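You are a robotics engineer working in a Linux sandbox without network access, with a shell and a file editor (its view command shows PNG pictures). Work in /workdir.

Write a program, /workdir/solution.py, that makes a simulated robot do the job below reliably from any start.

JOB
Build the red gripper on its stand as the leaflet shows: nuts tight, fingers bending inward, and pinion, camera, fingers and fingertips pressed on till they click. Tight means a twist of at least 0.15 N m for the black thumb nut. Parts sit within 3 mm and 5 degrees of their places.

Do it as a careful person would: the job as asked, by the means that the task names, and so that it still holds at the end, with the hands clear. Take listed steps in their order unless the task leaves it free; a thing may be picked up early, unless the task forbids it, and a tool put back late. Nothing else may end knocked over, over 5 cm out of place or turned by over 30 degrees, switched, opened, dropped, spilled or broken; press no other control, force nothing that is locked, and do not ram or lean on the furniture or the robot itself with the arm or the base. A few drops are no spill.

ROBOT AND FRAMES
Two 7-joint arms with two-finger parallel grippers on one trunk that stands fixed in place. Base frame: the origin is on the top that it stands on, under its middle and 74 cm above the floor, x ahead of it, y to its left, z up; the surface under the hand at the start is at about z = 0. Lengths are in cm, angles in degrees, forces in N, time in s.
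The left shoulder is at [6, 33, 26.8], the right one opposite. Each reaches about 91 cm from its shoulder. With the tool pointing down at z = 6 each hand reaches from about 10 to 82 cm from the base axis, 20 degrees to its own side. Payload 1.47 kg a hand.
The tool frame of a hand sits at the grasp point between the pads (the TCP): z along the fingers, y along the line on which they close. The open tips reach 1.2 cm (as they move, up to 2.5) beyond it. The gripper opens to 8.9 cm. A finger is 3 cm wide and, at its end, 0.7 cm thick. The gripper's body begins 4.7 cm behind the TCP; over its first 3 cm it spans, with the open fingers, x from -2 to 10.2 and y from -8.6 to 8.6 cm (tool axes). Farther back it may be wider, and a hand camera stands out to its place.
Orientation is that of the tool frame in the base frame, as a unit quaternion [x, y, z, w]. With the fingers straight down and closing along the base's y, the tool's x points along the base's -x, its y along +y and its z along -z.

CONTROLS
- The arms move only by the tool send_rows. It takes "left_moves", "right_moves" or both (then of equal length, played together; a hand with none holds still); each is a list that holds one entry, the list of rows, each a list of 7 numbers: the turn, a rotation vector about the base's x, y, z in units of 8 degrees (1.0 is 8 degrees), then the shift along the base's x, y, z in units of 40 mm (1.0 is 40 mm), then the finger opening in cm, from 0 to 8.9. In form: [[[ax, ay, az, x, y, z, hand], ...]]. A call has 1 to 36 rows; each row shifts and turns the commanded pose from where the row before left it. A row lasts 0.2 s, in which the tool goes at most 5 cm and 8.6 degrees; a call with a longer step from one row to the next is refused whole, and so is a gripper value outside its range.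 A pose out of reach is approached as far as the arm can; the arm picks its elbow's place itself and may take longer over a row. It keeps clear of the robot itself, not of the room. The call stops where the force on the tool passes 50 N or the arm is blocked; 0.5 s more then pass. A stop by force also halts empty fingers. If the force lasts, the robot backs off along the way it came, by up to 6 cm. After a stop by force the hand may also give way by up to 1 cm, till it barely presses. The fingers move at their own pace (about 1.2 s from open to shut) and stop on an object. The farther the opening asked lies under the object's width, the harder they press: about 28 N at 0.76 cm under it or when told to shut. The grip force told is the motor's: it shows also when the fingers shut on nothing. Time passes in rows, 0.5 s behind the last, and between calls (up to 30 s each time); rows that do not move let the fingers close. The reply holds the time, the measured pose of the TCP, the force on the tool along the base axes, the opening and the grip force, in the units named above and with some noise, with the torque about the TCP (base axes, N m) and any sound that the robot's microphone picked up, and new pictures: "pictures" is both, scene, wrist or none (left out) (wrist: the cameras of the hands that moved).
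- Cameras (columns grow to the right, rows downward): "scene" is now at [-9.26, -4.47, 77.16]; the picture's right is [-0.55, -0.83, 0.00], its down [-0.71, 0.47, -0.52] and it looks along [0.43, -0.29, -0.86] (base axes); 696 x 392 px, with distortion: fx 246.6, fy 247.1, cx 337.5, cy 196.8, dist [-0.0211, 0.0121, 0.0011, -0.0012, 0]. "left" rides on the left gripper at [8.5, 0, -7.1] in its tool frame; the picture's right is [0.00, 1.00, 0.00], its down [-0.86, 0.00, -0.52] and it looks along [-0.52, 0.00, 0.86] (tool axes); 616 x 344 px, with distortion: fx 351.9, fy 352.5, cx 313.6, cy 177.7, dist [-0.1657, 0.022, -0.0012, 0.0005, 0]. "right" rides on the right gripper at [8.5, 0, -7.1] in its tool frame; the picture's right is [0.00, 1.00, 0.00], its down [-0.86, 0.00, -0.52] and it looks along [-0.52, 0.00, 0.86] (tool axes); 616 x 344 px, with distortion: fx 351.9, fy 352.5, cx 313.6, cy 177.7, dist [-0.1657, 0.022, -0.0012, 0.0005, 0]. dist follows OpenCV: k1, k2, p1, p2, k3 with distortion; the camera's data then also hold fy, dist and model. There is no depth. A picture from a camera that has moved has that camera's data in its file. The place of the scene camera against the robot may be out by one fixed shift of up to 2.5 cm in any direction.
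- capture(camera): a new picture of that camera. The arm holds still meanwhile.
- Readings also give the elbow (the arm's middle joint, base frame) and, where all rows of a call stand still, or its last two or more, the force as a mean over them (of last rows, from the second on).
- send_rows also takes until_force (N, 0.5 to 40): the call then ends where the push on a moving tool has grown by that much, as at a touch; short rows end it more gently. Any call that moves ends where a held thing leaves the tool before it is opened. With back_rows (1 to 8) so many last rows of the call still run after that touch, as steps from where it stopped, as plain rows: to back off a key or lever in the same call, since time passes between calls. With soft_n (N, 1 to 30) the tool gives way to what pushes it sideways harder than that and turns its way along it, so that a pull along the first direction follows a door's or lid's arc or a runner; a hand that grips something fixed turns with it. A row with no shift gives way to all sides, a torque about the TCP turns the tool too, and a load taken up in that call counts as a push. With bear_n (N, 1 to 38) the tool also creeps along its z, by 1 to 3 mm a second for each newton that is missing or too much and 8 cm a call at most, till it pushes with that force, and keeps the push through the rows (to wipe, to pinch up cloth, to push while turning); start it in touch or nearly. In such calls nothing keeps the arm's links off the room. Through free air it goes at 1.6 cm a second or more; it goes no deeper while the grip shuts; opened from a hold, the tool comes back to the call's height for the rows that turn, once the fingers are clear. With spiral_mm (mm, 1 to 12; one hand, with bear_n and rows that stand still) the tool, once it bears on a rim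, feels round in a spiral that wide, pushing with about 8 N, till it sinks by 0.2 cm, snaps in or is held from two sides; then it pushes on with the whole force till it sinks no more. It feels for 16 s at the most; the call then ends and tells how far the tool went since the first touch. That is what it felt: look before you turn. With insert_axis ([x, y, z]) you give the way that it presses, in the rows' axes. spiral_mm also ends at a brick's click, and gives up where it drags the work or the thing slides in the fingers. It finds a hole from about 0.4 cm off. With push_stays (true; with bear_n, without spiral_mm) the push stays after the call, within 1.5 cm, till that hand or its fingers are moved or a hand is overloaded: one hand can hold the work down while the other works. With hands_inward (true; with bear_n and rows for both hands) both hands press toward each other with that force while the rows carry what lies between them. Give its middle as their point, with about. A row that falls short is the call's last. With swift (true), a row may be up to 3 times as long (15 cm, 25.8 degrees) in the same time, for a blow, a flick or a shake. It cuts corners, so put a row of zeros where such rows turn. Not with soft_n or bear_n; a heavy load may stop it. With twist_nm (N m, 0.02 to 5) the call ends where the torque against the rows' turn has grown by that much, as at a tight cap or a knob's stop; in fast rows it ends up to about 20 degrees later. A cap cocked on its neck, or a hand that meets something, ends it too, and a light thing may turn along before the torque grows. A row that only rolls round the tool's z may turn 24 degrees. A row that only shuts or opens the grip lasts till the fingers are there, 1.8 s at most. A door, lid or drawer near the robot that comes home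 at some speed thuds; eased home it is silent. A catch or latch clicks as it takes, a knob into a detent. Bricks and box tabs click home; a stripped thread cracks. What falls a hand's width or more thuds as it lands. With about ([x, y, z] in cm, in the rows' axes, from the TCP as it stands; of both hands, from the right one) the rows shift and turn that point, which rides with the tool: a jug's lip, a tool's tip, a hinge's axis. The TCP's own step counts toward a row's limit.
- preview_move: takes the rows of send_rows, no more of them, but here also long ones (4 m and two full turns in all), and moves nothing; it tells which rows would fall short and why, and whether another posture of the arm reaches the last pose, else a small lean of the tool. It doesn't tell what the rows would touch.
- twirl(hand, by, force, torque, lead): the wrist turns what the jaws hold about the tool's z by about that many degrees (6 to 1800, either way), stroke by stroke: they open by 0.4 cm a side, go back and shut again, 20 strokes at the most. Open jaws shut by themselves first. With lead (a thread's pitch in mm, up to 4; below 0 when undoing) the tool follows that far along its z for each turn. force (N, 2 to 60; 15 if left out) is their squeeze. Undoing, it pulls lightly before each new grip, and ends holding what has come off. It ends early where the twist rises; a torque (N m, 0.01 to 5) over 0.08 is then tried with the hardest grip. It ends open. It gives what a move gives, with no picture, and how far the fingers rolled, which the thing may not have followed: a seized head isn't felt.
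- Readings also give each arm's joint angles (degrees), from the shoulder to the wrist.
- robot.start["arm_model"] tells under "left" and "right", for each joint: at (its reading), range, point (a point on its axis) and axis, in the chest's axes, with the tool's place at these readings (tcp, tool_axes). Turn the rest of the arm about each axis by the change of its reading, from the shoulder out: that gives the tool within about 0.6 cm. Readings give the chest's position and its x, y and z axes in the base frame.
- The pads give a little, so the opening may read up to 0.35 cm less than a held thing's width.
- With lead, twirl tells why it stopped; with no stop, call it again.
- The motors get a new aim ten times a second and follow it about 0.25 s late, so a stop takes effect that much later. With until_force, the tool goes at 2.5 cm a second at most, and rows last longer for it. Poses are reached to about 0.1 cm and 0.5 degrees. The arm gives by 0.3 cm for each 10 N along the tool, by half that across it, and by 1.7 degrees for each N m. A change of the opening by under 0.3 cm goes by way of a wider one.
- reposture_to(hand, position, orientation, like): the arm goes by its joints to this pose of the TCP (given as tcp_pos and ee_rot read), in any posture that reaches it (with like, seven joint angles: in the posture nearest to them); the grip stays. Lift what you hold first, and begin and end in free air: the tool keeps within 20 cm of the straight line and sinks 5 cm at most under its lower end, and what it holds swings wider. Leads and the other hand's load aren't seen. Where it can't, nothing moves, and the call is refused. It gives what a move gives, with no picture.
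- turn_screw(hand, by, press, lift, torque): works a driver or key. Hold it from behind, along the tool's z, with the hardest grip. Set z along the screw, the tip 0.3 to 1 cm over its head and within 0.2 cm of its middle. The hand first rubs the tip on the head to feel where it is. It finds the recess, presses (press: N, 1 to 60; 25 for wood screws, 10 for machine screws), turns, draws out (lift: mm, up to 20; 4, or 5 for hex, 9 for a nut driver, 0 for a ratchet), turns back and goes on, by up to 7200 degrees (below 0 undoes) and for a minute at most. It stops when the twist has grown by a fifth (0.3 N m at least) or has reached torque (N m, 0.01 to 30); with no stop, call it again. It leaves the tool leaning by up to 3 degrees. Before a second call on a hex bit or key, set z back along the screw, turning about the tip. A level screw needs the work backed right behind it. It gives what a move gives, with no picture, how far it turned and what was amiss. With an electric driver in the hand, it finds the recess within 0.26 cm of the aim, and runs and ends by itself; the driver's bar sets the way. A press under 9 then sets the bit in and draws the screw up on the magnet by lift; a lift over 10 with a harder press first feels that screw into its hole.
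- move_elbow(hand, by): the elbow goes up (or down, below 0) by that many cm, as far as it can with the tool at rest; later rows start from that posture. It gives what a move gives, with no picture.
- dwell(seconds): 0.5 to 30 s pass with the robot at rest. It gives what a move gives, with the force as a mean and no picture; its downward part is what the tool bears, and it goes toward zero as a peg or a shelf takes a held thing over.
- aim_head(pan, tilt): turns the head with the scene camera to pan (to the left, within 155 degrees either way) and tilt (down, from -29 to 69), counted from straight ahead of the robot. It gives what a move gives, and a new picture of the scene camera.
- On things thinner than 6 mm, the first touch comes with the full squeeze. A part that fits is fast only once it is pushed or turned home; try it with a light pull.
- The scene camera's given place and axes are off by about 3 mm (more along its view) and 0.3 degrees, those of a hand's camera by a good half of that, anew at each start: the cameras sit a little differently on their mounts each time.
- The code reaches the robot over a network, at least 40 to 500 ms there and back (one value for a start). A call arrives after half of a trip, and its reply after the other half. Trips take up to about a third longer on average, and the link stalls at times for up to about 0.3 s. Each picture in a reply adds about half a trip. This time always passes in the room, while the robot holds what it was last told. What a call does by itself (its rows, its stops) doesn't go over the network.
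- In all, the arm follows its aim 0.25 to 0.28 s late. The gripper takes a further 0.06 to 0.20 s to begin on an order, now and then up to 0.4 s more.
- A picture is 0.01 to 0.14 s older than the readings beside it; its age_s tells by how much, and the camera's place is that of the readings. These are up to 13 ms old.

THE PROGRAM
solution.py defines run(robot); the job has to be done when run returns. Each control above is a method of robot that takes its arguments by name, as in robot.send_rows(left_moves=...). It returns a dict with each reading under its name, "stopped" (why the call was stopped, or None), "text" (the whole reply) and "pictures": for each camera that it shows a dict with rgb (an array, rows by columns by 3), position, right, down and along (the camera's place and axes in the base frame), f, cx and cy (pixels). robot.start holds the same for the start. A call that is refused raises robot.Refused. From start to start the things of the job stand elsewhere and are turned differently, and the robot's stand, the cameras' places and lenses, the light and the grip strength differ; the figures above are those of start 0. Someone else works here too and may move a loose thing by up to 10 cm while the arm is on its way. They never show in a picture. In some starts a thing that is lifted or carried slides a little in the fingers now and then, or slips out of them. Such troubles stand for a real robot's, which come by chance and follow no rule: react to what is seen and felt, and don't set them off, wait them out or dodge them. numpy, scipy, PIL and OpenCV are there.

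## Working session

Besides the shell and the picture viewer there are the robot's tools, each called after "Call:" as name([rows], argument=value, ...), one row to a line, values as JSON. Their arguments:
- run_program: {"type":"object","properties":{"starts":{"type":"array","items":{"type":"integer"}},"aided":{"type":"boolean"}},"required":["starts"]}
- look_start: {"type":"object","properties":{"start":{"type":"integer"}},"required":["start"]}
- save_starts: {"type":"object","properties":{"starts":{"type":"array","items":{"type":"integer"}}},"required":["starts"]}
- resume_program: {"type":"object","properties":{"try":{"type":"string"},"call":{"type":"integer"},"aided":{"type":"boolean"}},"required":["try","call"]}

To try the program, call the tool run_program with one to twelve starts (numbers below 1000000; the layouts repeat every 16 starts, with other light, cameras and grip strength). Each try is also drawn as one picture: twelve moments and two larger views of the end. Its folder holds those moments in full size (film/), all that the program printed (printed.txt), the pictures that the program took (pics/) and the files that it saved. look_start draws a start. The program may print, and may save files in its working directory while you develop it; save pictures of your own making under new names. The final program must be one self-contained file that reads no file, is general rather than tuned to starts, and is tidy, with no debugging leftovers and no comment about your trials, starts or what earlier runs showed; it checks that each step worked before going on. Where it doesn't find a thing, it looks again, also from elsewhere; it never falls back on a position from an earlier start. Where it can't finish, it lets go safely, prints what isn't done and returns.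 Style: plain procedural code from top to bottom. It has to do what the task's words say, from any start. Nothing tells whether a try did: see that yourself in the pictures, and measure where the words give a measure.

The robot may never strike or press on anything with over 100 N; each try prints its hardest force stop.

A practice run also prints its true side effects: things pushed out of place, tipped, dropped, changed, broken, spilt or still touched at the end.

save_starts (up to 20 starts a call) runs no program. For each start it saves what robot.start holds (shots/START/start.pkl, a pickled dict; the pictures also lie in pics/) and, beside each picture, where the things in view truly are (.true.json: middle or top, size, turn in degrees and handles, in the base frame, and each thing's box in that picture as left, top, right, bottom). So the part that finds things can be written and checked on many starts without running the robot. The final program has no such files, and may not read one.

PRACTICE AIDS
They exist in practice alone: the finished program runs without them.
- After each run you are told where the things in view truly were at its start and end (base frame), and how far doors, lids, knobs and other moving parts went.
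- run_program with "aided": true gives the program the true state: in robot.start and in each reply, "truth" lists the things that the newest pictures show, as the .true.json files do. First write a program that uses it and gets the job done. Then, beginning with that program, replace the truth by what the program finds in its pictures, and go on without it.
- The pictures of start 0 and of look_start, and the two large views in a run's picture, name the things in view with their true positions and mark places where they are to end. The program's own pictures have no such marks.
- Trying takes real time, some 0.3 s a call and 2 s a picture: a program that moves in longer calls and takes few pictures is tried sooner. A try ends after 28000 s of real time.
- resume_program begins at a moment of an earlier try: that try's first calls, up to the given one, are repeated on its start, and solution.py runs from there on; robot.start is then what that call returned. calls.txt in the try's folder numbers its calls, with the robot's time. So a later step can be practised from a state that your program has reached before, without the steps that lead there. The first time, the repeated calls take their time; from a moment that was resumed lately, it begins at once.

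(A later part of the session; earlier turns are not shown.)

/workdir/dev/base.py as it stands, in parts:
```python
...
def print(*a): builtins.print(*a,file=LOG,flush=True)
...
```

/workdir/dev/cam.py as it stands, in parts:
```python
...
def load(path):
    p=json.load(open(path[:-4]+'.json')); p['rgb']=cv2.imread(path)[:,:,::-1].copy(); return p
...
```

Call:
run_program(starts=[268,269,270,271,272,273,274,275,276,277])

```text
start 268: the program ran to its end; ended at 2017 s after 685 calls; force stops 0; side effects: none; picture: runs/041_start268/film.png
truly, at the start (base frame, cm): servo motor middle [39.0, 33.9, 2.5], turned 140.0 degrees; motor driver middle [27.8, 27.9, 1.6], turned -172.0 degrees; spacer sleeve middle [38.5, 21.5, 1.1], turned 63.0 degrees; spacer sleeve middle [38.1, 7.0, 1.1], turned 8.0 degrees; spacer sleeve middle [33.9, 50.2, 1.1], turned 128.0 degrees; guide deck middle [14.1, 15.8, 0.8], turned 90.0 degrees; slotted cover middle [31.8, -7.8, 0.7], turned -130.0 degrees; toothed slider middle [30.7, 37.8, 1.6], turned 136.0 degrees; toothed slider middle [12.6, -18.7, 1.6], turned 102.0 degrees; black thumb nut middle [36.0, 16.6, 1.0], turned -160.0 degrees; black thumb nut middle [19.5, 3.5, 1.0], turned -46.0 degrees; black thumb nut middle [43.1, 4.7, 1.0], turned -24.0 degrees; black thumb nut middle [23.4, -28.2, 1.0], turned -16.0 degrees; gripper finger middle [35.7, -33.5, 2.9], turned 143.0 degrees; rubber fingertip middle [42.4, -10.8, 1.0], turned 123.0 degrees; gripper finger middle [42.0, -20.3, 2.9], turned 126.0 degrees
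truly, at the end (base frame, cm): spacer sleeve middle [32.4, 18.2, 4.9], turned 88.0 degrees; guide deck middle [29.3, 12.0, 6.8], turned 90.0 degrees; slotted cover middle [29.3, 12.0, 8.3], turned -90.0 degrees; toothed slider middle [30.0, 10.8, 8.1], turned 90.0 degrees; toothed slider middle [28.7, 13.2, 8.1], turned -90.0 degrees; black thumb nut middle [32.4, 5.8, 9.4], turned 103.0 degrees; black thumb nut middle [32.4, 18.2, 9.4], turned 88.0 degrees; black thumb nut middle [26.2, 18.2, 9.4], turned 81.0 degrees; black thumb nut middle [26.2, 5.8, 9.4], turned 144.0 degrees; gripper finger middle [29.3, 15.2, 11.4], turned -90.0 degrees; rubber fingertip middle [29.3, 14.4, 13.9], turned -91.0 degrees; gripper finger middle [29.4, 8.9, 11.4], turned 89.0 degrees; rubber fingertip middle [29.4, 9.7, 13.9], turned -90.0 degrees; palm camera middle [29.3, 12.0, 9.2], turned -4.0 degrees
The gripper is built.

start 269: the program ran to its end; ended at 1713 s after 574 calls; force stops 0; side effects: none; picture: runs/041_start269/film.png
truly, at the start (base frame, cm): servo motor middle [22.5, -13.3, 2.5], turned -83.0 degrees; motor driver middle [38.7, -23.6, 1.6], turned 71.0 degrees; spacer sleeve middle [35.9, 9.3, 1.1], turned 152.0 degrees; spacer sleeve middle [19.5, -6.4, 1.1], turned 171.0 degrees; spacer sleeve middle [28.4, -16.9, 1.1], turned 90.0 degrees; spacer sleeve middle [13.8, -12.9, 1.1], turned -3.0 degrees; guide deck middle [35.0, -8.0, 0.8], turned -89.0 degrees; slotted cover middle [40.2, -48.8, 0.7], turned -85.0 degrees; toothed slider middle [10.6, -5.8, 1.6], turned 63.0 degrees; toothed slider middle [27.1, -57.7, 1.6], turned 166.0 degrees; black thumb nut middle [13.1, -22.9, 1.0], turned -115.0 degrees; black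 thumb nut middle [41.8, -35.0, 1.0], turned 60.0 degrees; black thumb nut middle [28.4, -48.3, 1.0], turned -103.0 degrees; brass pinion middle [17.7, -23.7, 0.5], turned -69.0 degrees; gripper finger middle [34.9, -61.8, 2.9], turned -26.0 degrees; rubber fingertip middle [51.8, -51.5, 1.0], turned 45.0 degrees
truly, at the end (base frame, cm): spacer sleeve middle [26.2, -21.8, 4.9], turned 87.0 degrees; spacer sleeve middle [32.4, -34.1, 4.9], turned 1.0 degrees; spacer sleeve middle [26.2, -34.2, 4.9], turned -1.0 degrees; guide deck middle [29.3, -28.0, 6.8], turned -90.0 degrees; slotted cover middle [29.4, -28.0, 8.3], turned -90.0 degrees; black thumb nut middle [32.4, -34.2, 9.4], turned 89.0 degrees; black thumb nut middle [32.4, -21.8, 9.4], turned 76.0 degrees; black thumb nut middle [26.2, -21.8, 9.4], turned 156.0 degrees; black thumb nut middle [26.2, -34.2, 9.4], turned -139.0 degrees; gripper finger middle [29.4, -31.2, 11.4], turned 90.0 degrees; rubber fingertip middle [29.3, -25.7, 13.9], turned -89.0 degrees; gripper finger middle [29.3, -24.9, 11.4], turned -90.0 degrees; rubber fingertip middle [29.4, -30.4, 13.9], turned -89.0 degrees; palm camera middle [29.4, -28.0, 9.2], turned 27.0 degrees; folded orange t-shirt middle [-18.5, 95.0, 3.1], turned 1.0 degrees; folded orange t-shirt middle [-18.9, 95.3, 1.0], turned -1.0 degrees
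The gripper is built.

start 270: the program ran to its end; ended at 1998 s after 693 calls; force stops 0; side effects: none; picture: runs/041_start270/film.png
truly, at the start (base frame, cm): servo motor middle [5.7, 14.5, 2.5], turned -93.0 degrees; motor driver middle [10.7, 7.9, 1.6], turned -105.0 degrees; spacer sleeve middle [10.3, 2.2, 1.1], turned 152.0 degrees; spacer sleeve middle [36.9, 14.5, 1.1], turned 89.0 degrees; spacer sleeve middle [-3.2, 21.4, 1.1], turned 87.0 degrees; guide deck middle [21.1, 25.1, 0.8], turned -105.0 degrees; slotted cover middle [28.6, -15.8, 0.7], turned -159.0 degrees; toothed slider middle [4.9, -15.1, 1.6], turned 98.0 degrees; black thumb nut middle [-1.4, 10.7, 1.0], turned 168.0 degrees; black thumb nut middle [17.2, -34.9, 1.0], turned 148.0 degrees; black thumb nut middle [35.8, 7.1, 1.0], turned 17.0 degrees; black thumb nut middle [22.7, -6.8, 1.0], turned -176.0 degrees; brass pinion middle [21.9, 36.3, 0.5], turned -160.0 degrees; gripper finger middle [22.9, -29.0, 2.9], turned 76.0 degrees; rubber fingertip middle [10.7, -21.2, 1.0], turned 166.0 degrees; gripper finger middle [36.7, -26.4, 2.9], turned -87.0 degrees
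truly, at the end (base frame, cm): spacer sleeve middle [22.4, 0.8, 4.9], turned 172.0 degrees; spacer sleeve middle [22.5, 13.2, 4.9], turned 53.0 degrees; guide deck middle [19.2, 6.9, 6.8], turned -90.0 degrees; slotted cover middle [19.3, 7.0, 8.3], turned -90.0 degrees; black thumb nut middle [22.4, 0.8, 9.4], turned -45.0 degrees; black thumb nut middle [16.2, 13.2, 9.4], turned -47.0 degrees; black thumb nut middle [22.4, 13.2, 9.4], turned -77.0 degrees; black thumb nut middle [16.2, 0.8, 9.4], turned 156.0 degrees; gripper finger middle [19.3, 3.8, 11.4], turned 89.0 degrees; rubber fingertip middle [19.3, 4.6, 13.9], turned 89.0 degrees; gripper finger middle [19.4, 10.2, 11.4], turned -90.0 degrees; rubber fingertip middle [19.4, 9.4, 13.9], turned 91.0 degrees; palm camera middle [19.3, 7.0, 9.2], turned -15.0 degrees; small bearing middle [13.8, 94.0, 0.4], turned -90.0 degrees; orange cam middle [13.9, 100.2, 0.5], turned -84.0 degrees
The gripper is built.

start 271: the program ran to its end; ended at 2443 s after 680 calls; force stops 0; side effects: none; picture: runs/041_start271/film.png
truly, at the start (base frame, cm): servo motor middle [29.6, 3.1, 2.5], turned 175.0 degrees; motor driver middle [35.3, 24.0, 1.6], turned -107.0 degrees; spacer sleeve middle [43.6, 25.4, 1.1], turned 99.0 degrees; spacer sleeve middle [47.1, 18.8, 1.1], turned 82.0 degrees; spacer sleeve middle [61.0, 43.0, 1.1], turned 159.0 degrees; spacer sleeve middle [13.3, 22.2, 1.1], turned 23.0 degrees; guide deck middle [35.6, 45.0, 0.8], turned 106.0 degrees; slotted cover middle [18.6, -25.2, 0.7], turned 18.0 degrees; toothed slider middle [47.9, 28.1, 1.6], turned -54.0 degrees; toothed slider middle [18.4, 17.1, 1.6], turned 68.0 degrees; black thumb nut middle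 [27.5, 32.0, 1.0], turned -27.0 degrees; black thumb nut middle [-6.9, -6.0, 1.0], turned 174.0 degrees; black thumb nut middle [31.3, 9.1, 1.0], turned 65.0 degrees; black thumb nut middle [8.4, -10.2, 1.0], turned -132.0 degrees; brass pinion middle [46.9, 37.9, 0.5], turned 129.0 degrees; gripper finger middle [46.3, 12.1, 2.9], turned -31.0 degrees
truly, at the end (base frame, cm): spacer sleeve middle [31.4, 22.7, 4.9], turned 154.0 degrees; spacer sleeve middle [35.8, 18.2, 4.9], turned 71.0 degrees; guide deck middle [29.2, 16.1, 6.8], turned 45.0 degrees; slotted cover middle [29.2, 16.0, 8.3], turned 45.0 degrees; toothed slider middle [28.9, 14.9, 8.1], turned 45.0 degrees; toothed slider middle [29.6, 17.5, 8.1], turned -136.0 degrees; black thumb nut middle [35.8, 18.2, 9.4], turned -107.0 degrees; black thumb nut middle [-22.0, -4.2, 1.0], turned -4.0 degrees; black thumb nut middle [27.0, 9.5, 9.4], turned -6.0 degrees; black thumb nut middle [31.4, 22.6, 9.4], turned 25.0 degrees; gripper finger middle [46.3, 12.1, 2.9], turned -31.0 degrees; rubber fingertip middle [7.5, 12.7, 1.0], turned -121.0 degrees; gripper finger middle [13.9, -5.5, 2.9], turned 44.0 degrees; rubber fingertip middle [12.7, 12.1, 1.0], turned 71.0 degrees; palm camera middle [58.9, 31.6, 0.8], turned -2.0 degrees
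Not done: these parts are not on the stand: nut, camera, finger, finger, fingertip, fingertip

start 272: the program ran to its end; ended at 1706 s after 580 calls; force stops 0; side effects: none; picture: runs/041_start272/film.png
truly, at the start (base frame, cm): servo motor middle [19.5, -9.5, 2.5], turned -153.0 degrees; motor driver middle [21.6, -25.8, 1.6], turned 85.0 degrees; spacer sleeve middle [9.6, -46.5, 1.1], turned 88.0 degrees; spacer sleeve middle [37.4, -14.4, 1.1], turned -113.0 degrees; spacer sleeve middle [17.1, -25.0, 1.1], turned 29.0 degrees; spacer sleeve middle [22.5, -42.8, 1.1], turned 40.0 degrees; guide deck middle [36.5, -24.6, 0.8], turned -79.0 degrees; slotted cover middle [29.6, -90.4, 0.7], turned -5.0 degrees; toothed slider middle [22.0, -31.7, 1.6], turned 37.0 degrees; toothed slider middle [43.5, -71.9, 1.6], turned 148.0 degrees; black thumb nut middle [36.0, -55.4, 1.0], turned -125.0 degrees; black thumb nut middle [19.8, -72.2, 1.0], turned 57.0 degrees; black thumb nut middle [39.1, -40.5, 1.0], turned 45.0 degrees; black thumb nut middle [10.4, -42.2, 1.0], turned -1.0 degrees; brass pinion middle [31.1, -6.9, 0.5], turned 81.0 degrees; gripper finger middle [20.5, -57.9, 2.9], turned -70.0 degrees
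truly, at the end (base frame, cm): servo motor middle [29.3, -47.1, 4.9], turned -90.0 degrees; spacer sleeve middle [32.4, -54.3, 4.9], turned 50.0 degrees; spacer sleeve middle [26.2, -54.2, 4.9], turned -100.0 degrees; spacer sleeve middle [26.2, -41.8, 4.9], turned 147.0 degrees; guide deck middle [29.3, -48.0, 6.8], turned -90.0 degrees; slotted cover middle [29.3, -48.0, 8.3], turned -90.0 degrees; black thumb nut middle [32.4, -54.2, 9.4], turned -175.0 degrees; black thumb nut middle [26.2, -54.2, 9.4], turned 98.0 degrees; black thumb nut middle [32.4, -41.8, 9.4], turned 57.0 degrees; black thumb nut middle [26.2, -41.8, 9.4], turned -106.0 degrees; gripper finger middle [29.4, -44.8, 11.4], turned -91.0 degrees; rubber fingertip middle [29.4, -45.6, 13.9], turned 89.0 degrees; gripper finger middle [29.3, -51.1, 11.4], turned 90.0 degrees; rubber fingertip middle [29.2, -50.3, 13.9], turned 90.0 degrees; palm camera middle [29.3, -48.0, 9.2], turned -16.0 degrees; folded orange t-shirt middle [-18.5, 75.0, 3.1], turned 1.0 degrees
The gripper is built.

start 273: the program ran to its end; ended at 1978 s after 609 calls; force stops 0; side effects: none; picture: runs/041_start273/film.png
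truly, at the start (base frame, cm): servo motor middle [19.5, -12.6, 2.5], turned 179.0 degrees; spacer sleeve middle [7.4, 20.4, 1.1], turned 151.0 degrees; spacer sleeve middle [12.1, 18.1, 1.1], turned -71.0 degrees; spacer sleeve middle [30.7, 26.1, 1.1], turned -50.0 degrees; guide deck middle [38.4, 31.5, 0.8], turned -80.0 degrees; slotted cover middle [32.1, -3.8, 0.7], turned 179.0 degrees; toothed slider middle [24.4, 29.9, 1.6], turned 94.0 degrees; toothed slider middle [28.6, -22.1, 1.6], turned 70.0 degrees; black thumb nut middle [12.5, 23.5, 1.0], turned -150.0 degrees; black thumb nut middle [28.0, -16.0, 1.0], turned 85.0 degrees; black thumb nut middle [19.1, 6.0, 1.0], turned -164.0 degrees; black thumb nut middle [23.5, -27.6, 1.0], turned -173.0 degrees; brass pinion middle [39.1, 16.6, 0.5], turned 148.0 degrees; gripper finger middle [11.9, 6.8, 2.9], turned -147.0 degrees; rubber fingertip middle [16.7, 13.5, 1.0], turned -179.0 degrees; gripper finger middle [38.7, -17.1, 2.9], turned -127.0 degrees
truly, at the end (base frame, cm): spacer sleeve middle [26.2, 18.2, 4.9], turned -175.0 degrees; guide deck middle [29.4, 12.0, 6.8], turned -90.0 degrees; slotted cover middle [29.3, 11.9, 8.3], turned -90.0 degrees; toothed slider middle [28.7, 13.3, 8.1], turned -90.0 degrees; toothed slider middle [30.0, 10.8, 8.1], turned 90.0 degrees; black thumb nut middle [32.4, 5.8, 9.4], turned -172.0 degrees; black thumb nut middle [26.2, 5.8, 9.4], turned 98.0 degrees; black thumb nut middle [32.4, 18.2, 9.4], turned 46.0 degrees; black thumb nut middle [26.2, 18.2, 9.4], turned -178.0 degrees; gripper finger middle [29.3, 8.9, 11.4], turned 90.0 degrees; rubber fingertip middle [29.3, 9.7, 13.9], turned -89.0 degrees; gripper finger middle [29.4, 15.3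, 11.4], turned -88.0 degrees; rubber fingertip middle [29.4, 14.5, 13.9], turned -90.0 degrees; palm camera middle [29.3, 11.9, 9.2], turned 103.0 degrees
The gripper is built.

start 274: the program ran to its end; ended at 1901 s after 618 calls; force stops 0; side effects: none; picture: runs/041_start274/film.png
truly, at the start (base frame, cm): servo motor middle [41.0, 7.0, 2.5], turned -159.0 degrees; motor driver middle [53.9, 37.5, 1.6], turned -63.0 degrees; spacer sleeve middle [24.4, 21.8, 1.1], turned -92.0 degrees; spacer sleeve middle [19.4, 11.1, 1.1], turned -27.0 degrees; spacer sleeve middle [15.2, 24.3, 1.1], turned 101.0 degrees; spacer sleeve middle [29.6, 25.2, 1.1], turned 125.0 degrees; guide deck middle [40.5, 21.8, 0.8], turned -79.0 degrees; slotted cover middle [36.1, -6.4, 0.7], turned -70.0 degrees; toothed slider middle [20.9, 34.0, 1.6], turned -60.0 degrees; toothed slider middle [15.4, 1.9, 1.6], turned -150.0 degrees; black thumb nut middle [14.4, 8.7, 1.0], turned 172.0 degrees; black thumb nut middle [31.2, -22.2, 1.0], turned 93.0 degrees; black thumb nut middle [24.3, -17.3, 1.0], turned -20.0 degrees; black thumb nut middle [22.9, -4.8, 1.0], turned 102.0 degrees; brass pinion middle [32.3, 44.5, 0.5], turned -173.0 degrees; gripper finger middle [10.0, -12.7, 2.9], turned -160.0 degrees
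truly, at the end (base frame, cm): spacer sleeve middle [32.5, 18.2, 4.9], turned -103.0 degrees; spacer sleeve middle [32.4, 5.7, 4.9], turned 61.0 degrees; spacer sleeve middle [26.2, 18.2, 4.9], turned -104.0 degrees; spacer sleeve middle [26.2, 5.7, 4.9], turned -57.0 degrees; guide deck middle [29.3, 12.0, 6.8], turned -90.0 degrees; slotted cover middle [29.3, 12.0, 8.3], turned -90.0 degrees; black thumb nut middle [32.4, 5.8, 9.4], turned -107.0 degrees; black thumb nut middle [26.2, 18.2, 9.4], turned 32.0 degrees; black thumb nut middle [26.2, 5.8, 9.4], turned -92.0 degrees; black thumb nut middle [32.4, 18.2, 9.4], turned -133.0 degrees; gripper finger middle [29.3, 8.7, 11.4], turned 90.0 degrees; rubber fingertip middle [29.3, 14.4, 13.9], turned -92.0 degrees; gripper finger middle [29.3, 15.2, 11.4], turned -92.0 degrees; rubber fingertip middle [29.3, 9.5, 13.9], turned -90.0 degrees; palm camera middle [29.3, 12.0, 9.2], turned 97.0 degrees; output flange middle [25.3, 75.0, 2.5], turned -78.0 degrees
The gripper is built.

start 275: the program ran to its end; ended at 1755 s after 655 calls; force stops 0; side effects: none; picture: runs/041_start275/film.png
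truly, at the start (base frame, cm): servo motor middle [17.1, -25.0, 2.5], turned -86.0 degrees; motor driver middle [11.3, -12.4, 1.6], turned -15.0 degrees; spacer sleeve middle [38.1, -20.7, 1.1], turned 86.0 degrees; spacer sleeve middle [38.4, -24.2, 1.1], turned -17.0 degrees; spacer sleeve middle [45.2, -8.9, 1.1], turned -109.0 degrees; spacer sleeve middle [13.9, -19.8, 1.1], turned -123.0 degrees; guide deck middle [37.0, -10.3, 0.8], turned -86.0 degrees; slotted cover middle [32.7, -45.2, 0.7], turned -9.0 degrees; toothed slider middle [21.4, 12.5, 1.6], turned -46.0 degrees; toothed slider middle [49.1, -65.9, 1.6], turned 131.0 degrees; black thumb nut middle [23.1, -34.0, 1.0], turned 65.0 degrees; black thumb nut middle [24.9, -17.7, 1.0], turned -86.0 degrees; brass pinion middle [18.4, -17.6, 0.5], turned -164.0 degrees; gripper finger middle [7.1, -21.3, 2.9], turned -93.0 degrees; rubber fingertip middle [28.6, -15.0, 1.0], turned 10.0 degrees; gripper finger middle [42.9, -29.5, 2.9], turned 67.0 degrees
truly, at the end (base frame, cm): spacer sleeve middle [26.2, -34.2, 4.9], turned -57.0 degrees; spacer sleeve middle [26.2, -21.9, 4.9], turned -60.0 degrees; spacer sleeve middle [32.4, -34.3, 4.9], turned 122.0 degrees; guide deck middle [29.3, -28.1, 6.8], turned -90.0 degrees; slotted cover middle [29.3, -28.0, 8.3], turned 90.0 degrees; toothed slider middle [30.0, -29.2, 8.1], turned 90.0 degrees; toothed slider middle [28.7, -26.8, 8.1], turned -89.0 degrees; black thumb nut middle [26.2, -21.8, 9.4], turned -92.0 degrees; black thumb nut middle [32.4, -34.2, 9.4], turned 95.0 degrees; black thumb nut middle [32.4, -21.8, 9.4], turned -157.0 degrees; black thumb nut middle [26.2, -34.2, 9.4], turned 15.0 degrees; gripper finger middle [29.3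, -31.2, 11.4], turned 90.0 degrees; rubber fingertip middle [29.3, -25.6, 13.9], turned -91.0 degrees; gripper finger middle [29.4, -24.8, 11.4], turned -90.0 degrees; rubber fingertip middle [29.3, -30.4, 13.9], turned -90.0 degrees; palm camera middle [29.3, -28.0, 9.2], turned 143.0 degrees
The gripper is built.

start 276: the program ran to its end; ended at 2063 s after 631 calls; force stops 0; side effects: none; picture: runs/041_start276/film.png
truly, at the start (base frame, cm): servo motor middle [20.9, -0.3, 2.5], turned -135.0 degrees; motor driver middle [39.4, 46.0, 1.6], turned -92.0 degrees; spacer sleeve middle [38.8, 17.6, 1.1], turned -47.0 degrees; spacer sleeve middle [29.1, 29.9, 1.1], turned -62.0 degrees; guide deck middle [2.4, 48.2, 0.8], turned -116.0 degrees; slotted cover middle [36.2, -1.0, 0.7], turned -79.0 degrees; toothed slider middle [43.5, -14.4, 1.6], turned -29.0 degrees; black thumb nut middle [34.3, 26.9, 1.0], turned 77.0 degrees; black thumb nut middle [11.7, -10.1, 1.0], turned 14.0 degrees; black thumb nut middle [32.2, -17.5, 1.0], turned -39.0 degrees; black thumb nut middle [18.3, -13.7, 1.0], turned 125.0 degrees; brass pinion middle [38.3, 28.6, 0.5], turned 179.0 degrees; gripper finger middle [17.1, 10.5, 2.9], turned 109.0 degrees; rubber fingertip middle [12.7, 12.4, 1.0], turned -5.0 degrees; gripper finger middle [21.3, -7.9, 2.9], turned -82.0 degrees; rubber fingertip middle [10.6, -0.9, 1.0], turned 3.0 degrees
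truly, at the end (base frame, cm): spacer sleeve middle [27.4, 23.2, 4.9], turned 45.0 degrees; spacer sleeve middle [27.4, 10.8, 4.9], turned -145.0 degrees; guide deck middle [24.3, 16.9, 6.8], turned 90.0 degrees; slotted cover middle [24.3, 17.0, 8.3], turned -90.0 degrees; black thumb nut middle [21.2, 23.2, 9.4], turned 142.0 degrees; black thumb nut middle [27.4, 23.2, 9.4], turned 53.0 degrees; black thumb nut middle [27.4, 10.8, 9.4], turned -152.0 degrees; black thumb nut middle [21.2, 10.8, 9.4], turned 70.0 degrees; gripper finger middle [24.3, 13.8, 11.4], turned 90.0 degrees; rubber fingertip middle [24.3, 14.6, 13.9], turned 91.0 degrees; gripper finger middle [24.3, 20.1, 11.4], turned -91.0 degrees; rubber fingertip middle [24.3, 19.3, 13.9], turned -91.0 degrees; palm camera middle [24.3, 17.0, 9.2], turned -129.0 degrees
The gripper is built.

start 277: the program ran to its end; ended at 1965 s after 581 calls; force stops 0; side effects: none; picture: runs/041_start277/film.png
truly, at the start (base frame, cm): servo motor middle [47.1, 57.0, 2.5], turned 152.0 degrees; motor driver middle [50.5, 48.9, 1.6], turned 43.0 degrees; spacer sleeve middle [35.1, 27.8, 1.1], turned 84.0 degrees; spacer sleeve middle [34.6, 44.8, 1.1], turned -6.0 degrees; spacer sleeve middle [21.9, 26.1, 1.1], turned -110.0 degrees; spacer sleeve middle [26.4, 22.5, 1.1], turned -105.0 degrees; guide deck middle [47.2, 26.8, 0.8], turned -148.0 degrees; slotted cover middle [15.4, 6.4, 0.7], turned -146.0 degrees; toothed slider middle [55.6, 39.7, 1.6], turned 82.0 degrees; toothed slider middle [4.1, 15.0, 1.6], turned 52.0 degrees; black thumb nut middle [5.5, -16.0, 1.0], turned -26.0 degrees; black thumb nut middle [34.3, 0.5, 1.0], turned 82.0 degrees; black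 thumb nut middle [21.6, 17.5, 1.0], turned -177.0 degrees; black thumb nut middle [6.3, -8.1, 1.0], turned -110.0 degrees; brass pinion middle [39.7, 16.2, 0.5], turned 37.0 degrees; gripper finger middle [28.4, 28.6, 2.9], turned -175.0 degrees
truly, at the end (base frame, cm): motor driver middle [26.7, 13.5, 4.0], turned -135.0 degrees; spacer sleeve middle [35.8, 18.3, 4.9], turned 64.0 degrees; spacer sleeve middle [31.4, 22.6, 4.9], turned -69.0 degrees; spacer sleeve middle [26.9, 9.5, 4.9], turned -179.0 degrees; guide deck middle [29.2, 16.1, 6.8], turned -135.0 degrees; slotted cover middle [29.2, 16.1, 8.3], turned -135.0 degrees; black thumb nut middle [22.6, 13.9, 9.4], turned -137.0 degrees; black thumb nut middle [35.8, 18.2, 9.4], turned 54.0 degrees; black thumb nut middle [31.4, 22.6, 9.4], turned 91.0 degrees; black thumb nut middle [27.0, 9.5, 9.4], turned 160.0 degrees; gripper finger middle [31.4, 18.2, 11.4], turned -137.0 degrees; rubber fingertip middle [30.9, 17.7, 13.9], turned -137.0 degrees; gripper finger middle [26.8, 13.7, 11.4], turned 44.0 degrees; rubber fingertip middle [27.4, 14.3, 13.9], turned 44.0 degrees; palm camera middle [29.2, 16.1, 9.2], turned 153.0 degrees
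The gripper is built.
```

```bash
cd /workdir && for s in 268 271 277; do cmp solution.py runs/041_start$s/solution.py && echo "same as run $s"; done; ls runs/041_start271 runs/041_start271/film | tr '\n' ' '; echo; ls runs/041_start271/pics | wc -l; ls runs/041_start271/pics | tail -5; cat runs/041_start271/printed.txt; grep -n "twirl" runs/041_start271/calls.txt | tail -4; tail -3 runs/041_start271/calls.txt; grep -n "#" solution.py | grep -iv "^[0-9]*:# ----" | cut -c1-170; grep -n -i "trial\|start [0-9]\|debug\|truth\|earlier run" solution.py
```

```text
same as run 268
same as run 271
same as run 277
runs/041_start271: calls.txt film film.png pics printed.txt solution.py  runs/041_start271/film: 00_0s.png 01_38s.png 02_122s.png 03_179s.png 04_296s.png 05_479s.png 06_737s.png 07_1051s.png 08_1411s.png 09_1649s.png 10_2090s.png 11_2443s.png 
394
732_right.png
735_right.json
735_right.png
738_right.json
738_right.png
Not done: these parts are not on the stand: nut, camera, finger, finger, fingertip, fingertip
446:446 1275.4 s twirl
447:447 1335.1 s twirl
448:448 1410.9 s twirl
449:449 1422.9 s twirl
671 2439.9 s send_rows
672 2441.2 s send_rows
673 2443.5 s send_rows
195:# What shows of a built part where the next one goes onto it, if that is but a little of it.
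207:# Two rings on a part's top, and the bounds of how much brighter the first is than the second.
212:# What tells a part's ends apart: a face's normal, two sets of points on it, and the weights of their difference in shade.
352:# Ways to hold the arm, with their costs: elbow up; elbow to a side; wrist turned over, which reaches near the shoulder.
1341:# The pinches of each part: the axis along which the fingers close, the width, the patch that they touch (the x and y of
1342:# its middle, half its length, its bottom and top) and a cost. Those that cost 5 or more serve only to move a part about.
1357:# The grips that are tried, first the plain ones and then all: leans, shifts along the pads, lifts, and the slack of the fingers.
1359:# The pushes that are tried likewise: leans, and the margin. The robot itself stops a hand that comes too near its body.
```

View /workdir/runs/041_start271/film.png

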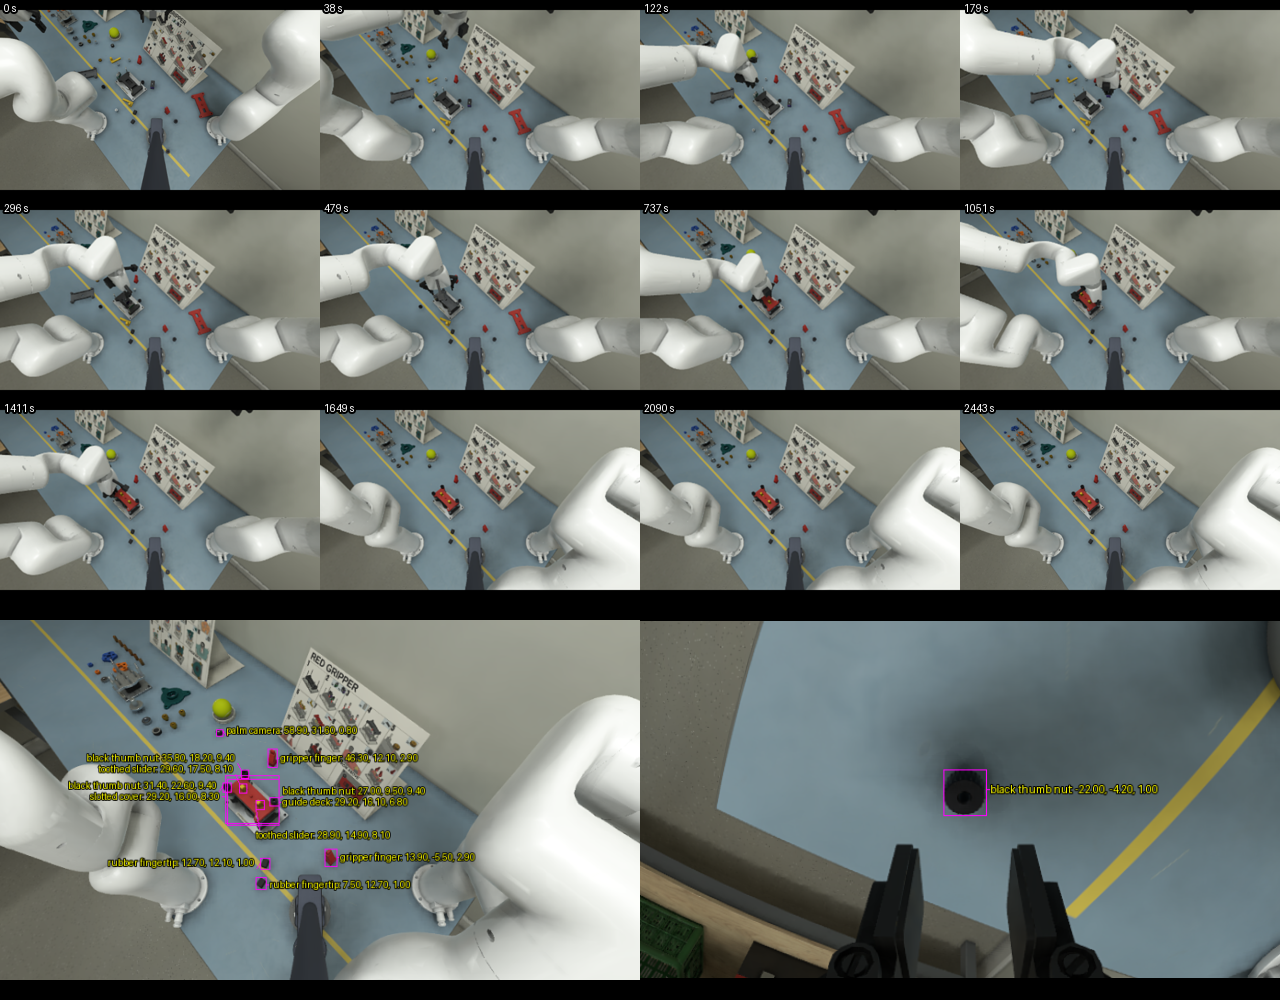

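```bash
cd /workdir && cat > /tmp/v271.py <<'EOF'
import glob,json,numpy as np,cv2
fs=sorted(glob.glob('runs/041_start271/pics/*.json'))
rows=[]
for f in fs:
    n=int(f.split('/')[-1][:3])
    if n>=450:
        d=json.load(open(f)); rows.append((n,f.split('_')[-1][:-5],np.round(d['position']).astype(int).tolist(),f[:-5]+'.png'))
print(len(rows)); print(' '.join(f"{n}{h[0]}{p}".replace(' ','') for n,h,p,_ in rows))
sel=[r for r in rows if r[1]=='right']
sel=sel[:12]+sel[-8:]
ims=[]
for n,h,p,f in sel:
    im=cv2.resize(cv2.imread(f),(308,172)); cv2.putText(im,f"{n} {p}",(3,14),0,0.45,(0,255,255),1); ims.append(im)
while len(ims)%4: ims.append(0*ims[0])
cv2.imwrite('/tmp/v271.png',np.vstack([np.hstack(ims[i:i+4]) for i in range(0,len(ims),4)]))
EOF
python3 /tmp/v271.py
```

```text
65
451l[21,14,25] 454l[38,4,20] 458l[37,3,11] 462l[27,1,24] 464l[27,1,21] 474l[20,5,24] 477l[21,14,25] 479l[35,10,25] 481l[31,24,25] 484l[4,-17,17] 487l[4,-18,10] 492l[34,31,23] 494l[34,31,20] 504l[28,15,23] 509r[21,18,25] 511r[31,24,25] 513r[35,10,25] 537r[-21,-14,12] 542r[-17,-12,5] 548r[-15,-17,10] 555r[-18,3,17] 558r[-18,3,10] 561r[-26,-11,17] 568r[-30,-6,17] 571r[-30,-6,10] 574r[-28,2,17] 580r[-18,3,17] 583r[-18,4,10] 587r[-18,3,17] 593r[-18,3,17] 596r[-18,3,10] 599r[-18,3,17] 605r[-18,3,17] 608r[-18,3,10] 612r[-31,-4,17] 618r[-29,0,17] 622r[-29,1,10] 625r[-26,3,17] 631r[-20,4,17] 634r[-20,4,10] 638r[-20,4,17] 644r[-18,3,17] 647r[-18,3,10] 650r[-30,-4,17] 656r[-24,4,17] 659r[-24,4,10] 663r[-24,4,17] 669r[-24,4,17] 672r[-24,4,10] 675r[-24,4,17] 681r[-22,5,17] 684r[-22,5,10] 688r[-26,3,17] 694r[-26,3,17] 697r[-26,3,10] 700r[-26,-11,17] 706r[-29,-8,17] 709r[-29,-8,10] 713r[-30,-4,17] 719r[-28,2,17] 723r[-27,3,10] 726r[-30,-2,17] 732r[-24,4,17] 735r[-24,4,10] 738r[-20,4,17]
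```

View /tmp/v271.png

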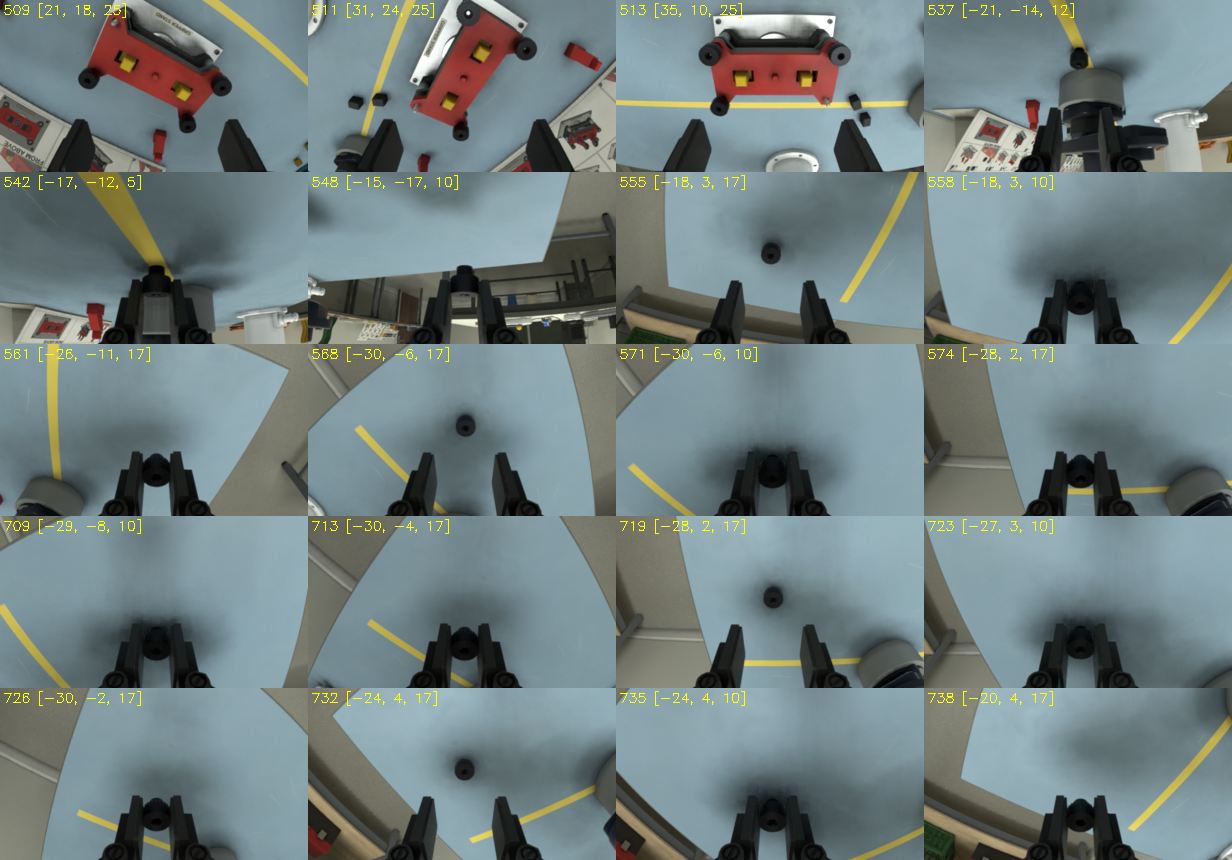

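```bash
cd /workdir && grep -n "^NUT_TORQUES" solution.py; cmp solution.py /tmp/solution_v17.py && python3 dev/lint.py
```

```text
141:NUT_TORQUES = (0.22, 0.22, 0.22, 0.19, 0.19, 0.18, 0.18, 0.18)
keys never read []
long lines []
2713 lines
```

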